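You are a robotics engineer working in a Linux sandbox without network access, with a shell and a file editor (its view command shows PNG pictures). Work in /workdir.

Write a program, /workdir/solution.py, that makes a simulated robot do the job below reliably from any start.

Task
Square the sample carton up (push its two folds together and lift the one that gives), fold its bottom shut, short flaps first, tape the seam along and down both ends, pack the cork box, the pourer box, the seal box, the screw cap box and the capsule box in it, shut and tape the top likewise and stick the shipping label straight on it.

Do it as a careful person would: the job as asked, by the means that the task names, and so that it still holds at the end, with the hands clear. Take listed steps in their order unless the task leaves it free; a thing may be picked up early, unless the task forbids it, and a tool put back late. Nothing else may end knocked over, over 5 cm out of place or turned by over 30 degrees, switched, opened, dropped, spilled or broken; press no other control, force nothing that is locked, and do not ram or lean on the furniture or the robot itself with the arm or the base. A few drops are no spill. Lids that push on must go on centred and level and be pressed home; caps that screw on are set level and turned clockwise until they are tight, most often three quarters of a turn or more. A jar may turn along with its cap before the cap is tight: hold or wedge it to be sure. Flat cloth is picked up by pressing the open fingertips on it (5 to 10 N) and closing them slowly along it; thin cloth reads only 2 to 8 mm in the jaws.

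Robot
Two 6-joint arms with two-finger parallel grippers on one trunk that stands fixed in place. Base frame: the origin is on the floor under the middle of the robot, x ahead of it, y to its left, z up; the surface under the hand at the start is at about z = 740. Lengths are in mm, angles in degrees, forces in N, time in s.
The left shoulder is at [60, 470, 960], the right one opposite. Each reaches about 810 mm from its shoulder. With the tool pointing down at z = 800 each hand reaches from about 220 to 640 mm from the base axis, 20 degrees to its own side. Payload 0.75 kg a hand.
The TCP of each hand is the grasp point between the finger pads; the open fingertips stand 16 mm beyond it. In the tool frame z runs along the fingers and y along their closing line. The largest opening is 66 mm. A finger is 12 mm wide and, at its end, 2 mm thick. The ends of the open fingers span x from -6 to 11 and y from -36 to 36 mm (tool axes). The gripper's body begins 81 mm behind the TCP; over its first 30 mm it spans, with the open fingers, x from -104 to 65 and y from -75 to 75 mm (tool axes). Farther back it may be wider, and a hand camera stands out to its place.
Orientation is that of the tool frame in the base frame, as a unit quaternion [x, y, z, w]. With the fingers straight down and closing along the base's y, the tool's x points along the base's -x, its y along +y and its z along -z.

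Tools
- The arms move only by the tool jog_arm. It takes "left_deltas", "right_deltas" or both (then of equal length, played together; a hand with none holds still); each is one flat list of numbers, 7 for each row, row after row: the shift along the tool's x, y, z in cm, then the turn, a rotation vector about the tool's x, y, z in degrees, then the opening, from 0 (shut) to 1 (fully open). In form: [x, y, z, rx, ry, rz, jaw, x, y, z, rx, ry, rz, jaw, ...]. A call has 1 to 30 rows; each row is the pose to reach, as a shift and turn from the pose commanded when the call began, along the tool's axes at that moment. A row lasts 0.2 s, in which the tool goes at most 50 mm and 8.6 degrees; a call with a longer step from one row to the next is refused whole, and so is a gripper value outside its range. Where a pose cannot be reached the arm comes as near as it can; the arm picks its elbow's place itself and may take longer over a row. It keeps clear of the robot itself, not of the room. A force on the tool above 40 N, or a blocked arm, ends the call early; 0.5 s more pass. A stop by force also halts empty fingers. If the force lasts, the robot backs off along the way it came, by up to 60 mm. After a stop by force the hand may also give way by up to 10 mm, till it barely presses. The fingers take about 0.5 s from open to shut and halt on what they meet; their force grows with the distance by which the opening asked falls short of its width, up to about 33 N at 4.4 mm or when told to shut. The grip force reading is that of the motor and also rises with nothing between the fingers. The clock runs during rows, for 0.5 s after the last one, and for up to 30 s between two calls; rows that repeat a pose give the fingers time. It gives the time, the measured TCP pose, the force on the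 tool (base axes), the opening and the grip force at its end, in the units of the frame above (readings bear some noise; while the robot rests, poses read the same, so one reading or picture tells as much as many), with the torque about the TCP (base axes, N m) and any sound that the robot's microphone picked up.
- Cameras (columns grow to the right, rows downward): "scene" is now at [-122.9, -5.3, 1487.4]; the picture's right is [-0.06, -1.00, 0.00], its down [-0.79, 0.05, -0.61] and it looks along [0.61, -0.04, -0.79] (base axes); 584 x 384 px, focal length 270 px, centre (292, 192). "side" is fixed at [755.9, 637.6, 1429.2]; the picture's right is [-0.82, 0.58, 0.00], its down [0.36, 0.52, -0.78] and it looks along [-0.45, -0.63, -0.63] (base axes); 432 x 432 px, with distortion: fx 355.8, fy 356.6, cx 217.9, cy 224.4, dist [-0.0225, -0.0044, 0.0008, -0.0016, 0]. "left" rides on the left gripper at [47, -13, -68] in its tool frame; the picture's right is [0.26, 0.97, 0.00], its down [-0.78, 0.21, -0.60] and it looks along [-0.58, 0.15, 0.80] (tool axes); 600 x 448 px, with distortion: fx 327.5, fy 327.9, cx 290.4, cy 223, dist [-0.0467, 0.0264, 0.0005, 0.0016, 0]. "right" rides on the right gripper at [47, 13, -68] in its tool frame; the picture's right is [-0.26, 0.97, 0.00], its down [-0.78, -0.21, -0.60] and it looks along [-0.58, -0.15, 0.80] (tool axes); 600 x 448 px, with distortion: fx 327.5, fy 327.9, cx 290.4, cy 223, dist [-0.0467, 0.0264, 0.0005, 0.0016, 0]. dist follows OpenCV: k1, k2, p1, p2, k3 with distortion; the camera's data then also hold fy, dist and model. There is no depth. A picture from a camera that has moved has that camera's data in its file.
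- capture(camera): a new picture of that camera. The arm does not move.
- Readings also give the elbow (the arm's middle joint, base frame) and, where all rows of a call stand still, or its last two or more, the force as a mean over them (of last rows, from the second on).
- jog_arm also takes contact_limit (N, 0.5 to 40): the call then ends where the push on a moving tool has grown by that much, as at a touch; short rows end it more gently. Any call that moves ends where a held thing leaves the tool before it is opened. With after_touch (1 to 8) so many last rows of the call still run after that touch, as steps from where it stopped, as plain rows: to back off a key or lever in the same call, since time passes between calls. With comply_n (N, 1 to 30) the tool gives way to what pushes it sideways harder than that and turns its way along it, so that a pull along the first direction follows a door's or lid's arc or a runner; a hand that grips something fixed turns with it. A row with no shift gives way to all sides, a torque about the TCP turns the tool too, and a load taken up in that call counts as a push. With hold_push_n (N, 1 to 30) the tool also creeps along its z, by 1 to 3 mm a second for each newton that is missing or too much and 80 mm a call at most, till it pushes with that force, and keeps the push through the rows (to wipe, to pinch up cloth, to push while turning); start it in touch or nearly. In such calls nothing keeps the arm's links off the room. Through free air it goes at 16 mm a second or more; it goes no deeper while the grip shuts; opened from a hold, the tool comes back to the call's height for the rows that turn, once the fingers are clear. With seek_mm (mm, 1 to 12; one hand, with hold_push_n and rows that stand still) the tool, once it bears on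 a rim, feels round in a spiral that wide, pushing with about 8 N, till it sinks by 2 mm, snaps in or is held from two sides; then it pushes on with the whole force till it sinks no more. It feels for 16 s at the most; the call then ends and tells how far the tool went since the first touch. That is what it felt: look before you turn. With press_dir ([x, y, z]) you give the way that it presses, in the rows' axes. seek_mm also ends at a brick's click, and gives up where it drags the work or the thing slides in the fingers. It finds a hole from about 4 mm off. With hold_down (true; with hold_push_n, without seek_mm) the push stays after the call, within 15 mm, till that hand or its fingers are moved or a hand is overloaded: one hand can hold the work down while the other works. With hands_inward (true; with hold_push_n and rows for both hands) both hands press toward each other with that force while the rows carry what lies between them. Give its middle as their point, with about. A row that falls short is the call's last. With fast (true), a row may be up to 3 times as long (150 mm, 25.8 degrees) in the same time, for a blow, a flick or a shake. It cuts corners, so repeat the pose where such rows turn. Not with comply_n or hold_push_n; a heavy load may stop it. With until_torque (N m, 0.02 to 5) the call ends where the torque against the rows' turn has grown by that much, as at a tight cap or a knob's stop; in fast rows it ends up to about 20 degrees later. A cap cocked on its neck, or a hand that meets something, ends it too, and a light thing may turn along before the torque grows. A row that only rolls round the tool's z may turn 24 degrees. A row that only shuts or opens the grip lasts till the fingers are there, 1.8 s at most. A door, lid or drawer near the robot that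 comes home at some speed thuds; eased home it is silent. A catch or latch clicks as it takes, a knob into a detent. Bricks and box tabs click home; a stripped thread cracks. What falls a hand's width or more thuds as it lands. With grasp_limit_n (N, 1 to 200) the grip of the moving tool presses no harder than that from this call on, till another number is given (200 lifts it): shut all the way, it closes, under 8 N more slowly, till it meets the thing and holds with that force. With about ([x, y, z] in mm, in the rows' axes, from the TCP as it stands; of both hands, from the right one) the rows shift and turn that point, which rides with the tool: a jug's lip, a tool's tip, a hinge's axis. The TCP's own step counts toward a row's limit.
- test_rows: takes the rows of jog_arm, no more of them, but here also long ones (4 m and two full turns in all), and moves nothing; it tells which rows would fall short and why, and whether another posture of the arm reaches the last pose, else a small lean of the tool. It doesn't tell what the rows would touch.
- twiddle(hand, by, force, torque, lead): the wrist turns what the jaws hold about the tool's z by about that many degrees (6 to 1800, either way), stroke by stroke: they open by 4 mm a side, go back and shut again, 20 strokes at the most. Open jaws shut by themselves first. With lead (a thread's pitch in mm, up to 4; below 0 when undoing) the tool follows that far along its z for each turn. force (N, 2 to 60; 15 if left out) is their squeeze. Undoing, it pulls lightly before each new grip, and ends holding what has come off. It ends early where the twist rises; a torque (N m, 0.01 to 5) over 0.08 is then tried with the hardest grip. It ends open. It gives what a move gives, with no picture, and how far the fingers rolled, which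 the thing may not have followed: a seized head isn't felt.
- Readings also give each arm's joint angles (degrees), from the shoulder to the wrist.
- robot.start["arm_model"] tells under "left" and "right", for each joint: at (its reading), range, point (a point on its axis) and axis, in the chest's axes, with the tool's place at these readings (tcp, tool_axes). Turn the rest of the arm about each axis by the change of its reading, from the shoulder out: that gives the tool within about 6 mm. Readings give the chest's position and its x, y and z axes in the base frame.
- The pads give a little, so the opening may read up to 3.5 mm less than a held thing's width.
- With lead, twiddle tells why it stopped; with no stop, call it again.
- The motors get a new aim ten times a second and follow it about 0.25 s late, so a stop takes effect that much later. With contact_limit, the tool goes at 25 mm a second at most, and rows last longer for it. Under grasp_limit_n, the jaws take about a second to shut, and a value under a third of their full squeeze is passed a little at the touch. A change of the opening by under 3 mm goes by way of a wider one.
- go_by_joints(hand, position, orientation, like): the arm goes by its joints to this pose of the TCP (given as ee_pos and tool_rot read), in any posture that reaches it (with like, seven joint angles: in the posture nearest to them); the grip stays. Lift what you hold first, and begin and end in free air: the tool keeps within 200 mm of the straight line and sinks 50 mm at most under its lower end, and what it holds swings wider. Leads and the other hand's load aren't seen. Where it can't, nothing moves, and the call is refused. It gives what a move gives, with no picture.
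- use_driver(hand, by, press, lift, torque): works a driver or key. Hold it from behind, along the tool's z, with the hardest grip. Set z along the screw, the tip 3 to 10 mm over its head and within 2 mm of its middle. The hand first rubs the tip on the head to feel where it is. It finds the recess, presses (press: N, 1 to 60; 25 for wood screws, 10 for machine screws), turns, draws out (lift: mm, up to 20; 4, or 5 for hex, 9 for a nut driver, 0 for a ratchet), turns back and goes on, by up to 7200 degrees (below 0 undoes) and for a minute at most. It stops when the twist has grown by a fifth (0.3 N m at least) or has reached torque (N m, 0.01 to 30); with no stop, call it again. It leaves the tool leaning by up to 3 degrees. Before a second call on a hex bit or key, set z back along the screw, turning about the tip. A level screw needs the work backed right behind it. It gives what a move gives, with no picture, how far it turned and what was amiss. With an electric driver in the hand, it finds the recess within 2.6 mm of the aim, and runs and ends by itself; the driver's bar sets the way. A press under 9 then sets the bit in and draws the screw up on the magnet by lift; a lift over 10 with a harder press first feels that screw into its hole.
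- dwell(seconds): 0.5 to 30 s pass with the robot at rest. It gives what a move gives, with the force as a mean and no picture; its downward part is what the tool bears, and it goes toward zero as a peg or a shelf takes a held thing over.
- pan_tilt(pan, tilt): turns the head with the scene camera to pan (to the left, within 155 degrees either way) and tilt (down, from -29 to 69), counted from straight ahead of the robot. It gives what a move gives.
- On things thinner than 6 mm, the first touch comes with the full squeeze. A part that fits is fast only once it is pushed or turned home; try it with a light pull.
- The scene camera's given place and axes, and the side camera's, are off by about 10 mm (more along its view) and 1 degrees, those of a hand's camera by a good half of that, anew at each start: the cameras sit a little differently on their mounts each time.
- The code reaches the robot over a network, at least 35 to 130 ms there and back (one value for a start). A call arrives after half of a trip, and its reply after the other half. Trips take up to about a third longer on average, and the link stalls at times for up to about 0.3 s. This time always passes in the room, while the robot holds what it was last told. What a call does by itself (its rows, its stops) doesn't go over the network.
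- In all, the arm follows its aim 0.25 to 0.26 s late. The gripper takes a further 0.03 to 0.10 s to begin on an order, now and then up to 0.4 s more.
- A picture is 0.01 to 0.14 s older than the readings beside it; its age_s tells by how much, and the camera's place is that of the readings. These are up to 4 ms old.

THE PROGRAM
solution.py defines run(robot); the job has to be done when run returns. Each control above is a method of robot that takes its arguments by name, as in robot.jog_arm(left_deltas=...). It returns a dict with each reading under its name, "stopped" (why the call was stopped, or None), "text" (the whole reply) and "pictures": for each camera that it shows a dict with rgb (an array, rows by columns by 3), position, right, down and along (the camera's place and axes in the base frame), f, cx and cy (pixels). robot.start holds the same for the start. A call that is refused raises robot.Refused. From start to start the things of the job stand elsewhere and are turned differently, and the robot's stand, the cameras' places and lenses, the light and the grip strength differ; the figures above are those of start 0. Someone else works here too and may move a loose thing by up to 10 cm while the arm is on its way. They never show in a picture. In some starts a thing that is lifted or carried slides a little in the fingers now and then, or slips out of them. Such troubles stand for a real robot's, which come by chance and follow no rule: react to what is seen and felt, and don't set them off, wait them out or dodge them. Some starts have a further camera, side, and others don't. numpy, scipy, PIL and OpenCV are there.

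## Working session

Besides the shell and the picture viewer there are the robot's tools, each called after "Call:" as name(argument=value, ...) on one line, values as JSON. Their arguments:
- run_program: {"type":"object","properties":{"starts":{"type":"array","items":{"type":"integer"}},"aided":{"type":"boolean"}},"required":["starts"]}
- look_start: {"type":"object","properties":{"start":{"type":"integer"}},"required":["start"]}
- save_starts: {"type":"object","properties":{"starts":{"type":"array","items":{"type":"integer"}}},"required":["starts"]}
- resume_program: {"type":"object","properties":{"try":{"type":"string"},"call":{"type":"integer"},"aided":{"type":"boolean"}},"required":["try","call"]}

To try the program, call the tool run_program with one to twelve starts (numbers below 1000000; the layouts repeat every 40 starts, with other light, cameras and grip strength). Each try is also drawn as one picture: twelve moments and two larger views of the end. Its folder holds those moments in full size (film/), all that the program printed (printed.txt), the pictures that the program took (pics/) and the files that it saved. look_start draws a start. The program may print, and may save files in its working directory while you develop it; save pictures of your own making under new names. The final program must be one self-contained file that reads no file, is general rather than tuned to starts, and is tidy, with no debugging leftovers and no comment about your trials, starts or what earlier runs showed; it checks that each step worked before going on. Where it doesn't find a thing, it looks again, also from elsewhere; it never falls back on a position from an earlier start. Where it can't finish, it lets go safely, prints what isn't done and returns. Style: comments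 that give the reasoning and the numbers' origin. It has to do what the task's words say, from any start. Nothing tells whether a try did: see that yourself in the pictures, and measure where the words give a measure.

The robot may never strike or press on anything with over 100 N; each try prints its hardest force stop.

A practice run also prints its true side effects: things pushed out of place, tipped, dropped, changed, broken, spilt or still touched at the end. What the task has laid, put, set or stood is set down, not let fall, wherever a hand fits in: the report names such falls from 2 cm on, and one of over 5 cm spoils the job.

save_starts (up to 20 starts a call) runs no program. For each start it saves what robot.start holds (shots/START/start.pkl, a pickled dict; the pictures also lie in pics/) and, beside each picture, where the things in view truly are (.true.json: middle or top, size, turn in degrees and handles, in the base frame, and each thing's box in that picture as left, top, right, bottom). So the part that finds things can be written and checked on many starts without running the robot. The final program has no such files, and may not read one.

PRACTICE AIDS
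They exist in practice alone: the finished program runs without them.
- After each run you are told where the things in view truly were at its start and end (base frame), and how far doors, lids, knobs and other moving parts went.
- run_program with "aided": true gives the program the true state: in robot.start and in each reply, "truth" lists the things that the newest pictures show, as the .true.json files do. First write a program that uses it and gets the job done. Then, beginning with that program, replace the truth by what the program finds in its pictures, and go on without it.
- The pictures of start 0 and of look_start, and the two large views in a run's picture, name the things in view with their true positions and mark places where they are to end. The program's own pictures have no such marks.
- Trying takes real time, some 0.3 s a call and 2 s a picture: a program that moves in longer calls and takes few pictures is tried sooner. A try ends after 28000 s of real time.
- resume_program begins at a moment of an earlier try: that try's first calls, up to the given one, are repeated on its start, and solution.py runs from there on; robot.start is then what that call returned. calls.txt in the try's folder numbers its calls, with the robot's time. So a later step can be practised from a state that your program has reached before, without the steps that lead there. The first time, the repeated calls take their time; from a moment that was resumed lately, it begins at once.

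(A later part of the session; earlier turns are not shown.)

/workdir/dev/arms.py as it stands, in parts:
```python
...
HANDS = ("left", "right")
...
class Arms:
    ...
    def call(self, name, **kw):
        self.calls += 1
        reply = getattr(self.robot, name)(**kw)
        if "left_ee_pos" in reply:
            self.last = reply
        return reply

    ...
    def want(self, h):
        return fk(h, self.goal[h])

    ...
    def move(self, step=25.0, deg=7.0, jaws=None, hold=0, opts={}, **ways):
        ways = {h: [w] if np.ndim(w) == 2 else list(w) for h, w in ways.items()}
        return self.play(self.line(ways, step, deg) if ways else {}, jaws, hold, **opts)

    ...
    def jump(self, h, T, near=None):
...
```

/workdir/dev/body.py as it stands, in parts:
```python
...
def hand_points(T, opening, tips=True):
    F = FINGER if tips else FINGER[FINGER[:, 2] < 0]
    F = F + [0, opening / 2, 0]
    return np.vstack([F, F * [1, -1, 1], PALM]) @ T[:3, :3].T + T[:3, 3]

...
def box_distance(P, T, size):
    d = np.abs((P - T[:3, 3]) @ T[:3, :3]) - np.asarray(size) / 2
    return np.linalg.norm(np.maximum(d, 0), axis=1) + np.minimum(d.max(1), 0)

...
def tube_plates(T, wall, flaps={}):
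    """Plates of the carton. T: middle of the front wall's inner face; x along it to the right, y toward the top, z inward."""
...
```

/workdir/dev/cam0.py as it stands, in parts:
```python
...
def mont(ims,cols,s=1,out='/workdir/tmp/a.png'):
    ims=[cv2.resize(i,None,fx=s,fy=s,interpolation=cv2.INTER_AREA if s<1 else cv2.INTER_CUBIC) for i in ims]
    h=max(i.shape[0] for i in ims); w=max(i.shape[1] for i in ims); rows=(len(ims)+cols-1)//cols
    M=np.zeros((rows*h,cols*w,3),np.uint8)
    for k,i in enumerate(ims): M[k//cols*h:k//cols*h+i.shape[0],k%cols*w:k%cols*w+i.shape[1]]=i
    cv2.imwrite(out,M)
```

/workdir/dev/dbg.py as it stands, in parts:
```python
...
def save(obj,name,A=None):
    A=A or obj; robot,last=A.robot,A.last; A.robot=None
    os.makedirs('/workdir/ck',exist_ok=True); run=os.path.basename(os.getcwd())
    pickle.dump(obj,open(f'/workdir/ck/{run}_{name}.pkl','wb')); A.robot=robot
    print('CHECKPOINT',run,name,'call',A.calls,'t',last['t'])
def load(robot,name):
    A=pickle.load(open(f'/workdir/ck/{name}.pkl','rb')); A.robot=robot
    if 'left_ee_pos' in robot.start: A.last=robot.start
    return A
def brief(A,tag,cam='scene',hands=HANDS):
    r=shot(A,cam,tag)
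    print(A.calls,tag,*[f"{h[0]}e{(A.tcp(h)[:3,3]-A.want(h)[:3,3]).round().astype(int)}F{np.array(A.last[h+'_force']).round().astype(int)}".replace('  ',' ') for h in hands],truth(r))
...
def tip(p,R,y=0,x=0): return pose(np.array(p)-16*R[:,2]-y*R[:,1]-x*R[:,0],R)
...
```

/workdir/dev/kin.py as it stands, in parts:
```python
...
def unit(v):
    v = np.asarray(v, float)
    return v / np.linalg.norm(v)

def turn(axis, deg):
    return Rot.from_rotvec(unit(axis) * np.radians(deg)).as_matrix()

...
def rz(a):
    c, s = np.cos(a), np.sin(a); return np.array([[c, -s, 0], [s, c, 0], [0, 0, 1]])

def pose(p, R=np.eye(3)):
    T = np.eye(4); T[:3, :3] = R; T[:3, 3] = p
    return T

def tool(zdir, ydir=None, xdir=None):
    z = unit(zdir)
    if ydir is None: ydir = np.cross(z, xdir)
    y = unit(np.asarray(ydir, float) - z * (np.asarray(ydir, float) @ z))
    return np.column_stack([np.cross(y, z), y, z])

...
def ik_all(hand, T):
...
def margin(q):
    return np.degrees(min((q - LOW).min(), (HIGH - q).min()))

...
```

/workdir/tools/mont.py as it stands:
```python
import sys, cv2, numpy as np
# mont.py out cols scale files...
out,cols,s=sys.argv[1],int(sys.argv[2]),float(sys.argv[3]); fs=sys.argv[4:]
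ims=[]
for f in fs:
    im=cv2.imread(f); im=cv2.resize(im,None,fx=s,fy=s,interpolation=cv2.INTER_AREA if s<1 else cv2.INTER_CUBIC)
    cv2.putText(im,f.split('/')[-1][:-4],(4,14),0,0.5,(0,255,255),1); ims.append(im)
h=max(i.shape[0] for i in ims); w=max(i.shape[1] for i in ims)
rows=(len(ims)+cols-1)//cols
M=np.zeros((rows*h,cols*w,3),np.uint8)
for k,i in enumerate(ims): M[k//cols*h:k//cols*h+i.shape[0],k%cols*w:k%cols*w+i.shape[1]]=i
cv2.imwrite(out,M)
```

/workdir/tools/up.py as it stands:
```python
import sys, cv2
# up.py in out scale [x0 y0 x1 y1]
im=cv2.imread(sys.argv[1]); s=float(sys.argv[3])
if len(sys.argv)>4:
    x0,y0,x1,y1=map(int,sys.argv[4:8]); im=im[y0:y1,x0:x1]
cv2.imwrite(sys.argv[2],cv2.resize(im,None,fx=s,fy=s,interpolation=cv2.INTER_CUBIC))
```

Call:
resume_program(try="014_start8", call=40, aided=true)

```text
start 8: the program ran to its end; ended at 108 s after 14 calls; force stops 0; side effects: closure pourers is still touched; picture: runs/015_start8/film.png
truly, at the start (base frame, mm): sample carton middle [445.0, -165.0, 742.0], turned -90.0 degrees; cork box middle [326.0, 32.0, 759.0], turned -162.0 degrees; sample carton inside top [400.0, -165.0, 828.0], turned -90.0 degrees; pourer box middle [420.0, 50.0, 760.0], turned -93.0 degrees; seal box middle [342.0, 160.0, 757.0], turned -141.0 degrees; screw cap box middle [372.0, 253.0, 758.0], turned -11.0 degrees; capsule box middle [498.0, 204.0, 760.0], turned -21.0 degrees; shipping label middle [605.0, 60.0, 815.0], turned -90.0 degrees; sample carton left bottom flap middle [355.0, -130.0, 749.0], turned to 0.0 degrees (shut 90.0, open 0.0); sample carton front bottom flap middle [351.0, -165.0, 742.0], turned to 0.0 degrees (shut 90.0, open 0.0); sample carton left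 wall middle [445.0, -130.0, 749.0], turned to 2.0 degrees (shut 90.0, open 0.0); sample carton left top flap middle [535.0, -130.0, 749.0], turned to 0.0 degrees (shut 90.0, open 0.0); sample carton back bottom flap middle [351.0, -335.0, 752.0], turned to 0.0 degrees (shut 90.0, open 0.0); sample carton front top flap middle [539.0, -165.0, 742.0], turned to 0.0 degrees (shut 90.0, open 0.0); sample carton back wall middle [445.0, -335.0, 752.0], turned to 178.0 degrees (shut 90.0, open 0.0); sample carton right bottom flap middle [355.0, -370.0, 745.0], turned to -0.0 degrees (shut 90.0, open 0.0)
truly, at the end (base frame, mm): sample carton middle [475.0, -149.0, 742.0], turned -93.0 degrees; cork box middle [326.0, 32.0, 759.0], turned -162.0 degrees; pourer box middle [422.0, 64.0, 760.0], turned -92.0 degrees; seal box middle [342.0, 160.0, 757.0], turned -141.0 degrees; screw cap box middle [372.0, 253.0, 758.0], turned -11.0 degrees; capsule box middle [498.0, 204.0, 760.0], turned -21.0 degrees; shipping label middle [605.0, 60.0, 815.0], turned -90.0 degrees; sample carton left bottom flap middle [389.0, -72.0, 813.0], turned to 0.0 degrees (shut 90.0, open 0.0); sample carton left wall middle [479.0, -78.0, 813.0], turned to 53.8 degrees (shut 90.0, open 0.0); sample carton front bottom flap middle [381.0, -143.0, 742.0], turned to 0.2 degrees (shut 90.0, open 0.0); sample carton right wall middle [464.0, -320.0, 811.0], turned to 53.8 degrees (shut 90.0, open 0.0); sample carton right bottom flap middle [375.0, -315.0, 811.0], turned to -0.0 degrees (shut 90.0, open 0.0); sample carton left top flap middle [569.0, -83.0, 813.0], turned to 0.0 degrees (shut 90.0, open 0.0); sample carton back wall middle [469.0, -249.0, 883.0], turned to 126.2 degrees (shut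 90.0, open 0.0); sample carton back bottom flap middle [375.0, -243.0, 883.0], turned to 0.1 degrees (shut 90.0, open 0.0); sample carton front top flap middle [568.0, -154.0, 742.0], turned to 0.2 degrees (shut 90.0, open 0.0)
truly, parts that move: sample carton left bottom flap turns from 90 (shut) to 0 (open) degrees: 0 at the start, 0 to 0 on the way, 0 at the end; sample carton front bottom flap turns from 90 (shut) to 0 (open) degrees: 0 at the start, 0 to 0.2 on the way, 0.2 at the end; sample carton left wall turns from 90 (shut) to 0 (open) degrees: 2 at the start, 2 to 128.8 on the way, 53.8 at the end; sample carton left top flap turns from 90 (shut) to 0 (open) degrees: 0 at the start, 0 to 0 on the way, 0 at the end; sample carton back bottom flap turns from 90 (shut) to 0 (open) degrees: 0 at the start, 0 to 0.1 on the way, 0.1 at the end; sample carton front top flap turns from 90 (shut) to 0 (open) degrees: 0 at the start, 0 to 0.2 on the way, 0.2 at the end; sample carton back wall turns from 90 (shut) to 0 (open) degrees: 178 at the start, 51.2 to 178 on the way, 126.2 at the end; sample carton right bottom flap turns from 90 (shut) to 0 (open) degrees: -0 at the start, -0 to -0 on the way, -0 at the end
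42 128 le[5 4 1]F[1 0 4] re[ 1 -3 2]F[-1 -1 -4] C [471.0, -186.0, 825.0] yaw -93.0 tilt 44 lw=129 lbf=0 rw=129 rbf=-0 bw=51 bbf=0 fbf=0 ltf=0
44 30s le[ 4 4 -4]F[0 2 0] re[ 3 -3 6]F[1 0 0] C [471.0, -187.0, 822.0] yaw -92.0 tilt 42 lw=128 lbf=0 rw=128 bw=52 rbf=-0 bbf=0 fbf=0 ltf=0
46 60s le[ 3 4 -6]F[-1 2 1] re[ 3 -3 7]F[0 0 0] C [471.0, -188.0, 821.0] yaw -92.0 tilt 42 lw=127 lbf=0 rw=127 bw=53 rbf=-0 bbf=0 fbf=0 ltf=0
48 100 le[1 2 0]F[-7 8 2] re[ 3 -3 7]F[5 0 4] C [471.0, -164.0, 779.0] yaw -92.0 tilt 18 lw=92 lbf=0 rw=92 rbf=-0 bw=88 bbf=0 ltf=0 fbf=0
50 70 le[ 1 -2 4]F[-7 11 4] re[0 1 1]F[-1 2 4] C [475.0, -149.0, 742.0] yaw -93.0 tilt 0 lw=54 lbf=0 bw=126 rw=54 bbf=0 rbf=-0 fbf=0 ltf=0
52 65 le[ 0 -3 6]F[-6 8 4] re[0 0 0]F[ 7 0 -3] C [475.0, -149.0, 742.0] yaw -93.0 tilt 0 lbf=0 lw=54 rw=54 bw=126 rbf=-0 bbf=0 fbf=0 ltf=0
54 free le[ 0 -2 6]F[-6 7 4] re[ 0 -1 -1]F[ 1 0 -5] C [475.0, -149.0, 742.0] yaw -93.0 tilt 0 lbf=0 lw=54 fbf=0 rw=54 rbf=-0 ltf=0 bw=126 bbf=0
CHECKPOINT 015_start8 end call 54 t 108.0
```

```bash
cd /workdir
cat > solution.py <<'E'
import sys; sys.path.insert(0,'/workdir/dev')
from dbg import *
def run(robot):
    A=load(robot,'014_start8_130'); A.calls=40
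    O=np.array([462,-152,740.]); yaw=-92
    W=lambda u,v,z: O+rz(np.radians(yaw))@[u,v,z]
    RR=lambda t: tool([0.25+(t-30)/150,np.sin(np.radians(t)),-np.cos(np.radians(t))],xdir=[-1,0,0])
    def P(th,rho,ov=3):
        t=np.radians(th); r=np.radians(rho); M=np.array([[np.cos(r),np.sin(r)],[-np.sin(r),np.cos(r)]])
        e=np.array([np.cos(t),np.sin(t)]); n=np.array([np.sin(t),-np.cos(t)])
        a=M@(np.array([-240,0])-3*e-2*n); c=M@(173*e+3*n); d=unit(c-a)
        a=a+ov*d+[120,4]; c=c-ov*d+[120,4]
        tl=np.radians(min(30+rho,85))
        return tip(W(a[0],-28,a[1]),tool([0.2+rho/200,-np.sin(tl),-np.cos(tl)],[1,0.0,0])),tip(W(c[0],-25,c[1]),RR(np.interp(th,[125,160],[32,62])))
    def go(L,tag):
        ps=[P(*l) for l in L]; s=A.move(left=[p[0] for p in ps],right=[p[1] for p in ps],step=12,deg=4); brief(A,tag,'side'); return s
    go([(128,44),(140,55),(150,64)],150)
    go([(162,75)],162)
    go([(150,64),(130,48),(112,32)],112)
    go([(100,20),(90,9),(86,3)],86)
    A.move(left=pose(A.want('left')[:3,3]+[0,25,5],A.want('left')[:3,:3]),right=pose(A.want('right')[:3,3]+[0,-25,0],A.want('right')[:3,:3]),step=8)
    A.move(left=pose(A.want('left')[:3,3]+[0,45,100],A.want('left')[:3,:3]),right=pose(A.want('right')[:3,3]+[0,-45,0],A.want('right')[:3,:3]))
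    brief(A,'free','side')
    save(A,'end')
E
```

```text
(no output)
```

Call:
resume_program(try="014_start8", call=40, aided=true)

```text
start 8: the program crashed; ended at 41 s after 2 calls; force stops 0; side effects: sample carton is still touched; sample carton back is still touched; sample carton front bottom is still touched; picture: runs/016_start8/film.png
truly, at the start (base frame, mm): sample carton middle [445.0, -165.0, 742.0], turned -90.0 degrees; cork box middle [326.0, 32.0, 759.0], turned -162.0 degrees; sample carton inside top [400.0, -165.0, 828.0], turned -90.0 degrees; pourer box middle [420.0, 50.0, 760.0], turned -93.0 degrees; seal box middle [342.0, 160.0, 757.0], turned -141.0 degrees; screw cap box middle [372.0, 253.0, 758.0], turned -11.0 degrees; capsule box middle [498.0, 204.0, 760.0], turned -21.0 degrees; shipping label middle [605.0, 60.0, 815.0], turned -90.0 degrees; sample carton left bottom flap middle [355.0, -130.0, 749.0], turned to 0.0 degrees (shut 90.0, open 0.0); sample carton front bottom flap middle [351.0, -165.0, 742.0], turned to 0.0 degrees (shut 90.0, open 0.0); sample carton left wall middle [445.0, -130.0, 749.0], turned to 2.0 degrees (shut 90.0, open 0.0); sample carton left top flap middle [535.0, -130.0, 749.0], turned to 0.0 degrees (shut 90.0, open 0.0); sample carton back bottom flap middle [351.0, -335.0, 752.0], turned to 0.0 degrees (shut 90.0, open 0.0); sample carton front top flap middle [539.0, -165.0, 742.0], turned to 0.0 degrees (shut 90.0, open 0.0); sample carton back wall middle [445.0, -335.0, 752.0], turned to 178.0 degrees (shut 90.0, open 0.0); sample carton right bottom flap middle [355.0, -370.0, 745.0], turned to -0.0 degrees (shut 90.0, open 0.0)
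truly, at the end (base frame, mm): sample carton middle [483.0, -175.0, 869.0], turned -142.0 degrees; cork box middle [326.0, 32.0, 759.0], turned -162.0 degrees; sample carton inside top [422.0, -250.0, 881.0], turned -142.0 degrees; pourer box middle [422.0, 60.0, 760.0], turned -91.0 degrees; seal box middle [342.0, 160.0, 757.0], turned -141.0 degrees; screw cap box middle [372.0, 253.0, 758.0], turned -11.0 degrees; capsule box middle [498.0, 204.0, 760.0], turned -21.0 degrees; shipping label middle [605.0, 60.0, 815.0], turned -90.0 degrees; sample carton back wall middle [470.0, -286.0, 1001.0], turned to 45.0 degrees (shut 90.0, open 0.0); sample carton front bottom flap middle [392.0, -155.0, 877.0], turned to 0.5 degrees (shut 90.0, open 0.0); sample carton back bottom flap middle [379.0, -266.0, 1009.0], turned to 0.0 degrees (shut 90.0, open 0.0); sample carton left bottom flap middle [401.0, -201.0, 1063.0], turned to -0.0 degrees (shut 90.0, open 0.0); sample carton right wall middle [464.0, -241.0, 815.0], turned to 135.0 degrees (shut 90.0, open 0.0); sample carton left wall middle [489.0, -220.0, 1055.0], turned to 135.0 degrees (shut 90.0, open 0.0); sample carton right bottom flap middle [376.0, -222.0, 822.0], turned to -0.0 degrees (shut 90.0, open 0.0); sample carton back top flap middle [562.0, -306.0, 993.0], turned to 0.0 degrees (shut 90.0, open 0.0)
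truly, parts that move: sample carton left bottom flap turns from 90 (shut) to 0 (open) degrees: 0 at the start, 0 to 0 on the way, -0 at the end; sample carton front bottom flap turns from 90 (shut) to 0 (open) degrees: 0 at the start, 0 to 0.5 on the way, 0.5 at the end; sample carton left wall turns from 90 (shut) to 0 (open) degrees: 2 at the start, 2 to 135 on the way, 135 at the end; sample carton left top flap turns from 90 (shut) to 0 (open) degrees: 0 at the start, 0 to 0 on the way, 0 at the end; sample carton back bottom flap turns from 90 (shut) to 0 (open) degrees: 0 at the start, 0 to 0 on the way, 0 at the end; sample carton front top flap turns from 90 (shut) to 0 (open) degrees: 0 at the start, 0 to 0 on the way, 0 at the end; sample carton back wall turns from 90 (shut) to 0 (open) degrees: 178 at the start, 45 to 178 on the way, 45 at the end; sample carton right bottom flap turns from 90 (shut) to 0 (open) degrees: -0 at the start, -0 to -0 on the way, -0 at the end
42 150 le[19 13 1]F[-5 12 3] re[ 2 -6 -1]F[ 0 -1 3] C [483.0, -175.0, 869.0] yaw -142.0 tilt 84 bw=45 fbf=0 bbf=0 lbf=-0 rw=135 lw=135 rbf=-0 btf=0
Traceback (most recent call last):
  File "solution.py", line 18, in run
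    go([(162,75)],162)
    ~~^^^^^^^^^^^^^^^^
  File "solution.py", line 16, in go
    ps=[P(*l) for l in L]; s=A.move(left=[p[0] for p in ps],right=[p[1] for p in ps],step=12,deg=4); brief(A,tag,'side'); return s
                             ~~~~~~^^^^^^^^^^^^^^^^^^^^^^^^^^^^^^^^^^^^^^^^^^^^^^^^^^^^^^^^^^^^^^^^
  File "/workdir/dev/arms.py", line 126, in move
    return self.play(self.line(ways, step, deg) if ways else {}, jaws, hold, **opts)
                     ~~~~~~~~~^^^^^^^^^^^^^^^^^
  File "/workdir/dev/arms.py", line 118, in line
    raise Stuck(f"the {h} hand cannot reach {T[:3, 3].round()} {np.degrees(q[h]).round()}")
arms.Stuck: the left hand cannot reach [ 426. -163.  961.] [ -58.   47.   72. -171.   25.  174.]
```

```bash
cd /workdir; cat > tools/tail.sh <<'E'
#!/bin/bash
# tail.sh n [cols] [scale]: montage of the newest run's last n pictures
R=$(ls -d /workdir/runs/* | tail -1); python3 /workdir/tools/mont.py /workdir/tmp/a.png ${2:-4} ${3:-0.7} $(ls $R/pics/*.png | tail -$1)
E
chmod +x tools/tail.sh; tools/tail.sh 5 5 0.7
```

```text
(no output)
```

View /workdir/tmp/a.png

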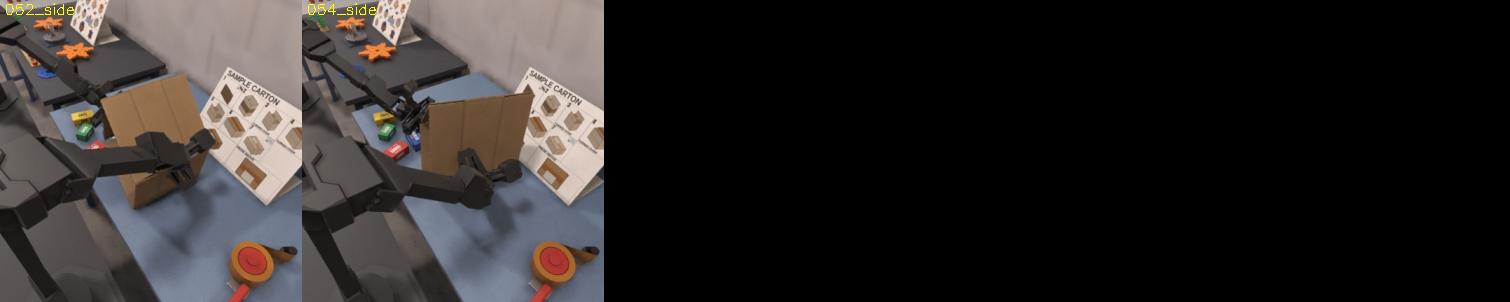

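```bash
cd /workdir
cat > tmp/e1.py <<'E'
import sys; sys.path.insert(0,'/workdir/dev')
from dbg import *
O=np.array([466,-150,740.]); yaw=-94; Rc=rz(np.radians(yaw))
W=lambda u,v,z: O+Rc@[u,v,z]
def hold(th,ov,g=25,back=0):
    t=np.radians(th); e=np.array([np.cos(t),0,np.sin(t)]); n=np.array([np.sin(t),0,-np.cos(t)]); out={}
    for h,s in (('left',1),('right',-1)):
        gg=np.radians(g if h=='left' else 10)
        R=Rc@tool([s*np.cos(gg),np.sin(gg),0],xdir=[0,1,0])
        p=np.array([-120*s,0,4])+(92 if s>0 else 156)*e-s*4*n+[s*(ov-back),0,34*s]
        out[h]=tip(W(*p),R,x=-4)
    return out
def flip(Ts,deg,lift,shift=(0,0,0)):
    c=W(0,0,89); M=pose(c+[0,0,lift]+shift,turn(Rc[:,0],-deg))@pose(-c)
    return {h:M@T for h,T in Ts.items()}
if __name__=='__main__':
    for Ts in (hold(58,0,back=40),hold(58,0),hold(90,8),flip(hold(90,8),0,85),flip(hold(90,8),45,85,(-30,10,0)),flip(hold(90,8),90,47,(-70,20,0))):
        print([np.degrees(q).round() for h in HANDS for q in ik_all(h,Ts[h]) if margin(q)>0])
E
python3 tmp/e1.py
```

```text
[array([ -42.,   52.,   90., -147.,   57., -109.]), array([-42.,  52.,  90.,  33., -57.,  71.]), array([-22.,  47., 112.,  83.,  93., 111.]), array([-22.,  47., 112., -97., -93., -69.])]
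[array([ -45.,   55.,   83., -150.,   52., -110.]), array([-45.,  55.,  83.,  30., -52.,  70.]), array([-16.,  46., 115.,  88.,  91., 109.]), array([-16.,  46., 115., -92., -91., -71.])]
[array([ -42.,   50.,   91., -146.,   57., -110.]), array([-42.,  50.,  91.,  34., -57.,  70.]), array([ -1.,  41., 118., 102.,  85., 110.]), array([ -1.,  41., 118., -78., -85., -70.])]
[array([ -42.,   39.,   94., -142.,   49., -117.]), array([-42.,  39.,  94.,  38., -49.,  63.]), array([ -1.,  26., 121., 101.,  83., 122.]), array([ -1.,  26., 121., -79., -83., -58.])]
[array([ -39.,   35.,   89., -107.,   37.,  172.]), array([-39.,  35.,  89.,  73., -37.,  -8.]), array([  0.,  25., 119.,  95.,  78., 170.]), array([  0.,  25., 119., -85., -78., -10.])]
[array([-36.,  43.,  82., -85.,  50., 116.]), array([-36.,  43.,  82.,  95., -50., -64.]), array([   1.,   33.,  120.,   90.,   79., -153.]), array([  1.,  33., 120., -90., -79.,  27.])]
```

```bash
cd /workdir; cat > solution.py <<'E'
import sys; sys.path[:0]=['/workdir/dev','/workdir/tmp']
from e1 import *
def shift(T,d): return pose(T[:3,3]+d,T[:3,:3])
def run(robot):
    A=load(robot,'014_start8_end'); A.calls=48
    A.move(left=shift(A.want('left'),[0,30,200]),right=shift(A.want('right'),[0,-50,100]),jaws=dict(left=1,right=1))
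    T=hold(58,0,back=45)
    A.jump('left',shift(T['left'],[0,0,120]),np.radians([-42,52,90,33,-57,71])); A.jump('right',shift(T['right'],[0,0,120]),np.radians([-22,47,112,-97,-93,-69]))
    A.move(**T); brief(A,'pre','side')
    def go(L,tag,**k): s=A.move(left=[t['left'] for t in L],right=[t['right'] for t in L],**k); brief(A,tag,'side')
    go([hold(58,2),hold(66,4),hold(75,6)],75,step=8)
    go([hold(83,8),hold(90,12)],90,step=8)
    H=hold(90,12)
    go([flip(H,0,85)],'up',step=15)
    go([flip(H,a,85,(-70*a/90,20*a/90,0)) for a in range(10,91,10)],'turned',step=15,deg=5)
    go([flip(H,90,45,(-70,20,0))],'down',step=8)
    save(A,'down')
    go([flip(hold(90,0,back=40),90,45,(-70,20,0))],'free',step=8)
    save(A,'end')
E
```

```text
(no output)
```

Call:
resume_program(try="014_start8", call=48, aided=true)

```text
start 8: the program ran to its end; ended at 84 s after 17 calls; force stops 0; side effects: none; picture: runs/017_start8/film.png
truly, at the start (base frame, mm): sample carton middle [445.0, -165.0, 742.0], turned -90.0 degrees; cork box middle [326.0, 32.0, 759.0], turned -162.0 degrees; sample carton inside top [400.0, -165.0, 828.0], turned -90.0 degrees; pourer box middle [420.0, 50.0, 760.0], turned -93.0 degrees; seal box middle [342.0, 160.0, 757.0], turned -141.0 degrees; screw cap box middle [372.0, 253.0, 758.0], turned -11.0 degrees; capsule box middle [498.0, 204.0, 760.0], turned -21.0 degrees; shipping label middle [605.0, 60.0, 815.0], turned -90.0 degrees; sample carton left bottom flap middle [355.0, -130.0, 749.0], turned to 0.0 degrees (shut 90.0, open 0.0); sample carton front bottom flap middle [351.0, -165.0, 742.0], turned to 0.0 degrees (shut 90.0, open 0.0); sample carton left wall middle [445.0, -130.0, 749.0], turned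 to 2.0 degrees (shut 90.0, open 0.0); sample carton left top flap middle [535.0, -130.0, 749.0], turned to 0.0 degrees (shut 90.0, open 0.0); sample carton back bottom flap middle [351.0, -335.0, 752.0], turned to 0.0 degrees (shut 90.0, open 0.0); sample carton front top flap middle [539.0, -165.0, 742.0], turned to 0.0 degrees (shut 90.0, open 0.0); sample carton back wall middle [445.0, -335.0, 752.0], turned to 178.0 degrees (shut 90.0, open 0.0); sample carton right bottom flap middle [355.0, -370.0, 745.0], turned to -0.0 degrees (shut 90.0, open 0.0)
truly, at the end (base frame, mm): sample carton middle [311.0, -118.0, 876.0], turned -93.0 degrees; cork box middle [326.0, 32.0, 759.0], turned -162.0 degrees; sample carton inside top [398.0, -123.0, 921.0], turned -93.0 degrees; pourer box middle [422.0, 68.0, 760.0], turned -90.0 degrees; seal box middle [342.0, 160.0, 757.0], turned -141.0 degrees; screw cap box middle [372.0, 253.0, 758.0], turned -11.0 degrees; capsule box middle [498.0, 204.0, 760.0], turned -21.0 degrees; shipping label middle [605.0, 60.0, 815.0], turned -90.0 degrees; sample carton right wall middle [392.0, -248.0, 876.0], turned to 87.4 degrees (shut 90.0, open 0.0); sample carton left wall middle [404.0, -5.0, 876.0], turned to 87.4 degrees (shut 90.0, open 0.0); sample carton right top flap middle [392.0, -248.0, 787.0], turned to -0.0 degrees (shut 90.0, open 0.0); sample carton left bottom flap middle [404.0, -6.0, 966.0], turned to 1.2 degrees (shut 90.0, open 0.0); sample carton left top flap middle [404.0, -5.0, 787.0], turned to 0.0 degrees (shut 90.0, open 0.0); sample carton right bottom flap middle [392.0, -248.0, 966.0], turned to -0.0 degrees (shut 90.0, open 0.0); sample carton back wall middle [484.0, -134.0, 876.0], turned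 to 92.6 degrees (shut 90.0, open 0.0); sample carton back top flap middle [484.0, -134.0, 783.0], turned to 0.3 degrees (shut 90.0, open 0.0)
truly, parts that move: sample carton left bottom flap turns from 90 (shut) to 0 (open) degrees: 0 at the start, 0 to 12.8 on the way, 1.2 at the end; sample carton front bottom flap turns from 90 (shut) to 0 (open) degrees: 0 at the start, -2 to 0.9 on the way, 0.9 at the end; sample carton left wall turns from 90 (shut) to 0 (open) degrees: 2 at the start, 2 to 127.7 on the way, 87.4 at the end; sample carton left top flap turns from 90 (shut) to 0 (open) degrees: 0 at the start, 0 to 0 on the way, 0 at the end; sample carton back bottom flap turns from 90 (shut) to 0 (open) degrees: 0 at the start, 0 to 0 on the way, 0 at the end; sample carton front top flap turns from 90 (shut) to 0 (open) degrees: 0 at the start, 0 to 0 on the way, 0 at the end; sample carton back wall turns from 90 (shut) to 0 (open) degrees: 178 at the start, 52.3 to 178 on the way, 92.6 at the end; sample carton right bottom flap turns from 90 (shut) to 0 (open) degrees: -0 at the start, -0 to -0 on the way, -0 at the end
53 pre le[3 1 0]F[-6 5 5] re[ 0 0 -2]F[-4 2 4] C [466.0, -150.0, 742.0] yaw -94.0 tilt 0 lw=58 rw=58 lbf=1 ltf=0 rbf=-0 rtf=-0 bw=122
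55 75 le[5 3 0]F[ 8 -7 -7] re[ 3 -4 0]F[ 5 -4 -7] C [471.0, -150.0, 742.0] yaw -95.0 tilt 0 lw=76 rw=76 lbf=1 rbf=-0 rtf=-0 ltf=0 bw=104 bbf=0 btf=0
57 90 le[11 10 0]F[ 8 -4 -7] re[ 5 -11  0]F[ 2 -4 -8] C [475.0, -149.0, 742.0] yaw -95.0 tilt 0 rw=90 lw=90 lbf=1 rbf=-0 rtf=-0 ltf=0 bw=90 bbf=0 btf=0
59 up le[12 11 -5]F[ 6 -1 -7] re[ 6 -10 -2]F[ 6 -6 -7] C [475.0, -146.0, 823.0] yaw -95.0 tilt 1 rw=89 lw=89 lbf=1 rbf=-0 rtf=-0 ltf=0 bw=91 bbf=0
61 turned le[ 9 11 -3]F[-10 12  2] re[ 6 -11  0]F[ 1 -5 2] C [314.0, -119.0, 909.0] yaw -93.0 tilt 89 rw=87 lw=87 lbf=1 rbf=-0 rtf=-0 ltf=0 bw=93 bbf=0
63 down le[13 12 2]F[-3 8 6] re[ 6 -11  4]F[-6 -7 9] C [316.0, -118.0, 876.0] yaw -94.0 tilt 90 rw=88 lw=88 rtf=-0 lbf=1 rbf=-0 ltf=0 bw=92 bbf=0
CHECKPOINT 017_start8 down call 63 t 81.2
65 free le[ 0 -1 1]F[ 9 -7 -6] re[0 1 1]F[ 2 0 -3] C [311.0, -118.0, 876.0] yaw -93.0 tilt 90 rw=87 lw=87 rtf=-0 lbf=1 ltf=0 rbf=-0 bw=93 btf=0
CHECKPOINT 017_start8 end call 65 t 83.3
```

```bash
cd /workdir; tools/tail.sh 7 4 0.7
```

```text
(no output)
```

View /workdir/tmp/a.png

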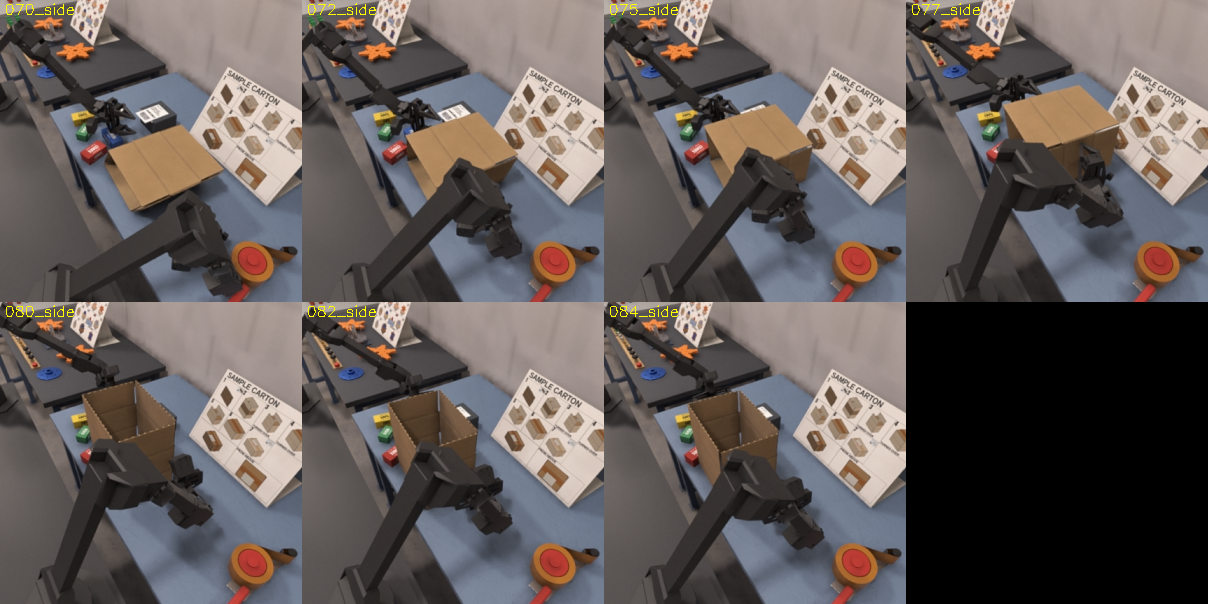

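```bash
cd /workdir
cat > tmp/e2.py <<'E'
import sys; sys.path.insert(0,'/workdir/dev')
from dbg import *
O=np.array([398,-126,740.]); yaw=-93; Rc=rz(np.radians(yaw))
W=lambda u,v,z: O+Rc@[u,v,z]
def shift(T,d): return pose(T[:3,3]+d,T[:3,:3])
def short(phi,r=55,off=0,tilt=None):
    p=np.radians(phi); out={}; tl=np.radians(np.interp(phi,[0,90,130],[60,45,27]) if tilt is None else tilt)
    for h,s in (('left',1),('right',-1)):
        R=Rc@tool([s*np.sin(tl),0,-np.cos(tl)],xdir=[0,0,-1])
        o=3.2+off
        out[h]=tip(W(s*(-120+r*np.sin(p)-o*np.cos(p)),0,183+r*np.cos(p)+o*np.sin(p)),R,x=-4 if phi<45 else 9)
    return out
def flaps(r):
    return ' '.join(''.join(w[0] for w in t['name'].split()[2:])+f"={t['now']:.1f}" for t in r['truth'] if 'now' in t)
if __name__=='__main__':
    for Ts in (short(0,off=30),short(45),short(90),short(130)):
        print([np.degrees(q).round() for h in HANDS for q in ik_all(h,Ts[h]) if margin(q)>0])
E
python3 tmp/e2.py
cat > solution.py <<'E'
import sys; sys.path[:0]=['/workdir/dev','/workdir/tmp']
from e2 import *
def run(robot):
    A=load(robot,'017_start8_end'); A.calls=65
    A.move(left=shift(A.want('left'),[0,30,120]),right=shift(A.want('right'),[0,-30,120]))
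    T=short(0,off=40)
    for h in HANDS: A.jump(h,shift(T[h],[0,0,30]))
    def go(L,tag,cam='scene',**k): s=A.move(left=[t['left'] for t in L],right=[t['right'] for t in L],**k); brief(A,tag,cam)
    go([short(0,off=15)]+[short(a) for a in range(0,91,15)],90,step=10)
    save(A,'90')
    go([short(a,off=4) for a in range(75,20,-15)],'rel',step=10)
    go([short(a) for a in range(30,136,15)],135,step=10)
    save(A,'135')
    go([short(a,off=4) for a in range(120,20,-15)],'rel',step=10)
    A.call('dwell',seconds=10); brief(A,'10s','side')
    save(A,'end')
E
```

```text
[array([-36.,  22.,  94., -72.,  50., 101.]), array([-36.,  22.,  94., 108., -50., -79.]), array([   0.,    3.,  122.,   66.,   71., -120.]), array([   0.,    3.,  122., -114.,  -71.,   60.])]
[array([-45.,  31.,  75., -54.,  47.,  77.]), array([ -45.,   31.,   75.,  126.,  -47., -103.]), array([  16.,    4.,  117.,   62.,   58., -106.]), array([  16.,    4.,  117., -118.,  -58.,   74.])]
[array([-48.,  37.,  67., -42.,  48.,  66.]), array([ -48.,   37.,   67.,  138.,  -48., -114.]), array([  22.,    8.,  115.,   56.,   50., -100.]), array([  22.,    8.,  115., -124.,  -50.,   80.])]
[array([-51.,  45.,  52., -20.,  63.,  48.]), array([ -51.,   45.,   52.,  160.,  -63., -132.]), array([ 28.,  12., 110.,  31.,  48., -77.]), array([  28.,   12.,  110., -149.,  -48.,  103.])]
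```

Call:
resume_program(try="017_start8", call=65, aided=true)

```text
start 8: the program ran to its end; ended at 120 s after 13 calls; force stops 1, the hardest at 45 N; side effects: none; picture: runs/018_start8/film.png
truly, at the start (base frame, mm): sample carton middle [445.0, -165.0, 742.0], turned -90.0 degrees; cork box middle [326.0, 32.0, 759.0], turned -162.0 degrees; sample carton inside top [400.0, -165.0, 828.0], turned -90.0 degrees; pourer box middle [420.0, 50.0, 760.0], turned -93.0 degrees; seal box middle [342.0, 160.0, 757.0], turned -141.0 degrees; screw cap box middle [372.0, 253.0, 758.0], turned -11.0 degrees; capsule box middle [498.0, 204.0, 760.0], turned -21.0 degrees; shipping label middle [605.0, 60.0, 815.0], turned -90.0 degrees; sample carton left bottom flap middle [355.0, -130.0, 749.0], turned to 0.0 degrees (shut 90.0, open 0.0); sample carton front bottom flap middle [351.0, -165.0, 742.0], turned to 0.0 degrees (shut 90.0, open 0.0); sample carton left wall middle [445.0, -130.0, 749.0], turned to 2.0 degrees (shut 90.0, open 0.0); sample carton left top flap middle [535.0, -130.0, 749.0], turned to 0.0 degrees (shut 90.0, open 0.0); sample carton back bottom flap middle [351.0, -335.0, 752.0], turned to 0.0 degrees (shut 90.0, open 0.0); sample carton front top flap middle [539.0, -165.0, 742.0], turned to 0.0 degrees (shut 90.0, open 0.0); sample carton back wall middle [445.0, -335.0, 752.0], turned to 178.0 degrees (shut 90.0, open 0.0); sample carton right bottom flap middle [355.0, -370.0, 745.0], turned to -0.0 degrees (shut 90.0, open 0.0)
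truly, at the end (base frame, mm): sample carton middle [334.0, -98.0, 876.0], turned -87.0 degrees; cork box middle [321.0, 48.0, 759.0], turned -158.0 degrees; sample carton inside top [421.0, -94.0, 921.0], turned -87.0 degrees; pourer box middle [420.0, 78.0, 760.0], turned -89.0 degrees; seal box middle [342.0, 160.0, 757.0], turned -141.0 degrees; screw cap box middle [372.0, 253.0, 758.0], turned -11.0 degrees; capsule box middle [498.0, 204.0, 760.0], turned -21.0 degrees; shipping label middle [605.0, 60.0, 815.0], turned -90.0 degrees; sample carton left bottom flap middle [416.0, -11.0, 946.0], turned to 58.9 degrees (shut 90.0, open 0.0); sample carton right bottom flap middle [426.0, -185.0, 952.0], turned to 48.7 degrees (shut 90.0, open 0.0); sample carton right wall middle [426.0, -217.0, 876.0], turned to 88.5 degrees (shut 90.0, open 0.0); sample carton left wall middle [415.0, 26.0, 876.0], turned to 88.5 degrees (shut 90.0, open 0.0); sample carton front bottom flap middle [330.0, -98.0, 970.0], turned to -4.8 degrees (shut 90.0, open 0.0); sample carton back bottom flap middle [509.0, -94.0, 970.0], turned to -1.2 degrees (shut 90.0, open 0.0); sample carton back wall middle [508.0, -94.0, 876.0], turned to 91.5 degrees (shut 90.0, open 0.0); sample carton right top flap middle [426.0, -217.0, 787.0], turned to -0.0 degrees (shut 90.0, open 0.0)
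truly, parts that move: sample carton left bottom flap turns from 90 (shut) to 0 (open) degrees: 0 at the start, 0 to 109.9 on the way, 58.9 at the end; sample carton front bottom flap turns from 90 (shut) to 0 (open) degrees: 0 at the start, -17.7 to 0.9 on the way, -4.8 at the end; sample carton left wall turns from 90 (shut) to 0 (open) degrees: 2 at the start, 2 to 90.2 on the way, 88.5 at the end; sample carton left top flap turns from 90 (shut) to 0 (open) degrees: 0 at the start, 0 to 0.2 on the way, 0.2 at the end; sample carton back bottom flap turns from 90 (shut) to 0 (open) degrees: 0 at the start, -14.3 to 0 on the way, -1.2 at the end; sample carton front top flap turns from 90 (shut) to 0 (open) degrees: 0 at the start, 0 to 0 on the way, 0 at the end; sample carton back wall turns from 90 (shut) to 0 (open) degrees: 178 at the start, 89.8 to 178 on the way, 91.5 at the end; sample carton right bottom flap turns from 90 (shut) to 0 (open) degrees: -0 at the start, -0 to 88 on the way, 48.7 at the end
70 90 le[35 24 20]F[-8 22 13] re[ 22 -20 22]F[ -6 -16 21] C [364.0, -113.0, 876.0] yaw -85.0 tilt 90 lbf=60 rbf=55 lw=78 rw=78 fbf=-18 bbf=-14 bw=102 ltf=0
CHECKPOINT 018_start8 90 call 70 t 98.4
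72 rel le[ 1 -1 0]F[ 11 -10 -2] re[1 1 1]F[ 8 2 -2] C [335.0, -117.0, 876.0] yaw -86.0 tilt 90 lbf=29 rbf=26 lw=82 rw=82 fbf=-5 bbf=-2 bw=98 ltf=0
call 73 stopped in row 16 (right hand): the force on the tool passed its limit at 45 N (the readings are from after the stop); the commanded pose is now the measured one []
74 135 le[0 0 0]F[ 8 -10  2] re[0 0 0]F[3 1 2] C [346.0, -102.0, 876.0] yaw -87.0 tilt 90 lbf=110 rbf=88 rw=88 lw=88 fbf=-7 bw=92 bbf=-1 ltf=0
CHECKPOINT 018_start8 135 call 74 t 105.1
76 rel le[-1 0 -4]F[ 10 -10 -1] re[-1 0 -4]F[ 8 1 -2] C [334.0, -98.0, 876.0] yaw -87.0 tilt 90 lbf=59 rbf=49 rw=88 lw=88 fbf=-5 bbf=-1 bw=92 rtf=-0
78 10s le[-2 1 -2]F[ 7 -5 -1] re[-3 0 -3]F[ 4 2 -2] C [334.0, -98.0, 876.0] yaw -87.0 tilt 90 lbf=59 rbf=49 rw=88 lw=88 fbf=-5 bbf=-1 bw=92 rtf=-0
CHECKPOINT 018_start8 end call 78 t 120.0
```

```bash
cd /workdir; R=$(ls -d runs/* | tail -1); i=0; for f in $(ls $R/pics/*scene.png | tail -4); do i=$((i+1)); python3 tools/up.py $f tmp/c$i.png 2 250 60 450 240; done; python3 tools/mont.py tmp/a.png 4 1 tmp/c[1-4].png
```

```text
(no output)
```

View /workdir/tmp/a.png

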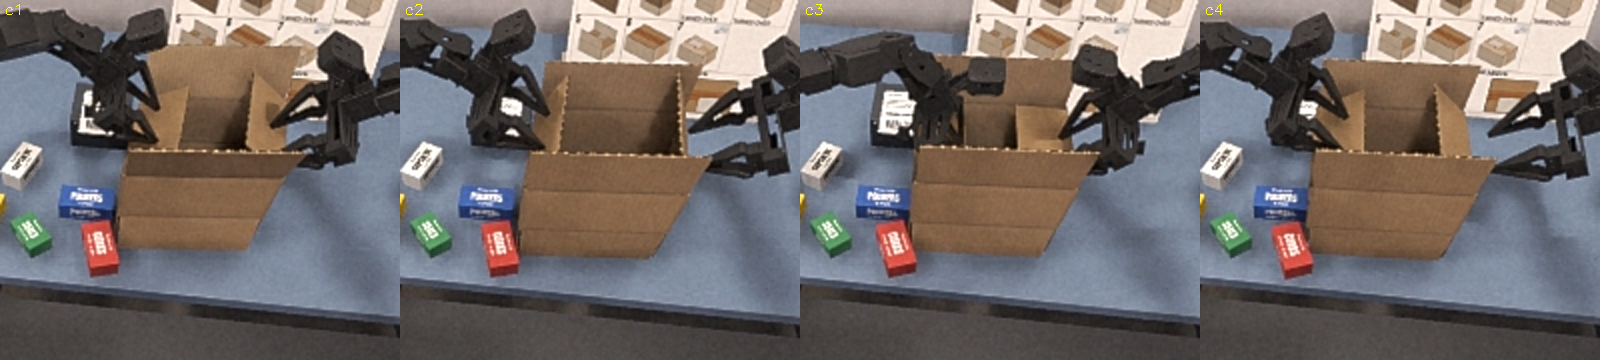

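```bash
cd /workdir; cat >> dev/dbg.py <<'E'
def parts(truth): return {t['name'][14:] or 'front wall':t for t in truth if t['name'].startswith('sample carton')}
def plates_of(truth):
    p=parts(truth); y=None
    th=[p[k]['now'] for k in ('left wall','right wall') if k in p]+[180-p[k]['now'] for k in ('back wall',) if k in p]; th=th[0]
    fl={k[:-5]:t['now'] for k,t in p.items() if k.endswith('flap')}
    M=tube_plates(np.eye(4),th,fl); a=[];b=[]
    for k,t in p.items():
        if k[:-5] in M and 'centre' in t: a.append(M[k[:-5]][0][:3,3]); b.append(t['centre'])
    a=np.array(a); b=np.array(b,float); R=Rot.align_vectors(b-b.mean(0),a-a.mean(0))[0].as_matrix()
    F=pose(b.mean(0)-R@a.mean(0),R)
    return F,th,tube_plates(F,th,fl),np.abs(a@R.T+F[:3,3]-b).max()
def touching(d,lim=4):
    F,th,pl,err=plates_of(d['truth']); o=[]
    for h in HANDS:
        T=fk(h,d['q'][h]); P=hand_points(T,d['op'][h])
        for k,b in pl.items():
            dd=box_distance(P,*b); i=dd.argmin()
            if dd[i]<lim: o.append(f"{h[0]}:{k} {dd[i]:.0f} @{((P[i]-T[:3,3])@T[:3,:3]).round().astype(int)}")
    return f"(fit {err:.1f}) "+'; '.join(o)
E
python3 - <<'E'
import sys,pickle; sys.path.insert(0,'/workdir/dev')
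from dbg import *
L=pickle.load(open('runs/018_start8/log.pkl','rb'))
for d in L: print(d['tag'],touching(d,8))
for k,t in parts(L[2]['truth']).items(): print(k,{a:b for a,b in t.items() if a not in('name','moves','shut_open')})
E
python3 tools/up.py $(ls runs/018_start8/pics/*scene.png | tail -4 | head -1) tmp/a.png 5 270 60 450 180
```

```text
90 (fit 1.8) l:left bottom -1 @[  3 -33  16]; r:front bottom 2 @[-12  60 -45]; r:right bottom 2 @[ 9 35 16]
rel (fit 0.8) l:left bottom -1 @[  3 -33  16]; r:right bottom 6 @[ -4 -35  16]
135 (fit 1.5) l:front bottom 0 @[-22 -76 -68]; l:left bottom -1 @[ 9 35 16]; r:front bottom 1 @[  0  60 -45]; r:right bottom 1 @[ 9 35 16]
rel (fit 0.9) l:left bottom 4 @[ 9 35 16]
10s (fit 0.9) l:left bottom 6 @[ 9 35 16]
front wall {'centre': [346.0, -102.0, 876.0], 'size': [240.0, 101.0, 4.0], 'yaw': -87.0, 'tilt': 90, 'foot_top_z': [826.0, 927.0]}
inside {'top': [432.0, -97.0, 921.0], 'size': [228.0, 158.0], 'yaw': -87.0}
left bottom flap {'centre': [426.0, -19.0, 909.0], 'handles': [[454.0, -51.0, 897.0]], 'axis': [1.0, 0.02, 0.0], 'pivot': [426.0, 22.0, 923.0], 'now': 109.8}
right bottom flap {'centre': [439.0, -178.0, 925.0], 'handles': [[411.0, -144.0, 926.0]], 'axis': [-1.0, -0.02, 0.0], 'pivot': [439.0, -222.0, 923.0], 'now': 87.8}
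right wall {'centre': [440.0, -222.0, 876.0], 'axis': [0.0, 0.0, 1.0], 'pivot': [354.0, -221.0, 876.0], 'now': 87.7}
left wall {'centre': [426.0, 22.0, 876.0], 'axis': [0.0, 0.0, 1.0], 'pivot': [511.0, 22.0, 876.0], 'now': 87.7}
front bottom flap {'centre': [341.0, -102.0, 970.0], 'handles': [[334.0, -63.0, 1005.0]], 'axis': [-0.06, 1.0, 0.0], 'pivot': [346.0, -102.0, 927.0], 'now': -6.6}
back wall {'centre': [519.0, -98.0, 876.0], 'axis': [0.0, 0.0, 1.0], 'pivot': [524.0, -218.0, 876.0], 'now': 92.3}
back bottom flap {'centre': [520.0, -98.0, 970.0], 'handles': [[523.0, -137.0, 1005.0]], 'axis': [0.06, -1.0, 0.0], 'pivot': [519.0, -98.0, 927.0], 'now': -1.2}
left top flap {'centre': [426.0, 22.0, 787.0], 'handles': [[426.0, 21.0, 752.0]], 'axis': [-1.0, -0.02, 0.0], 'pivot': [426.0, 22.0, 830.0], 'now': 0.2}
```

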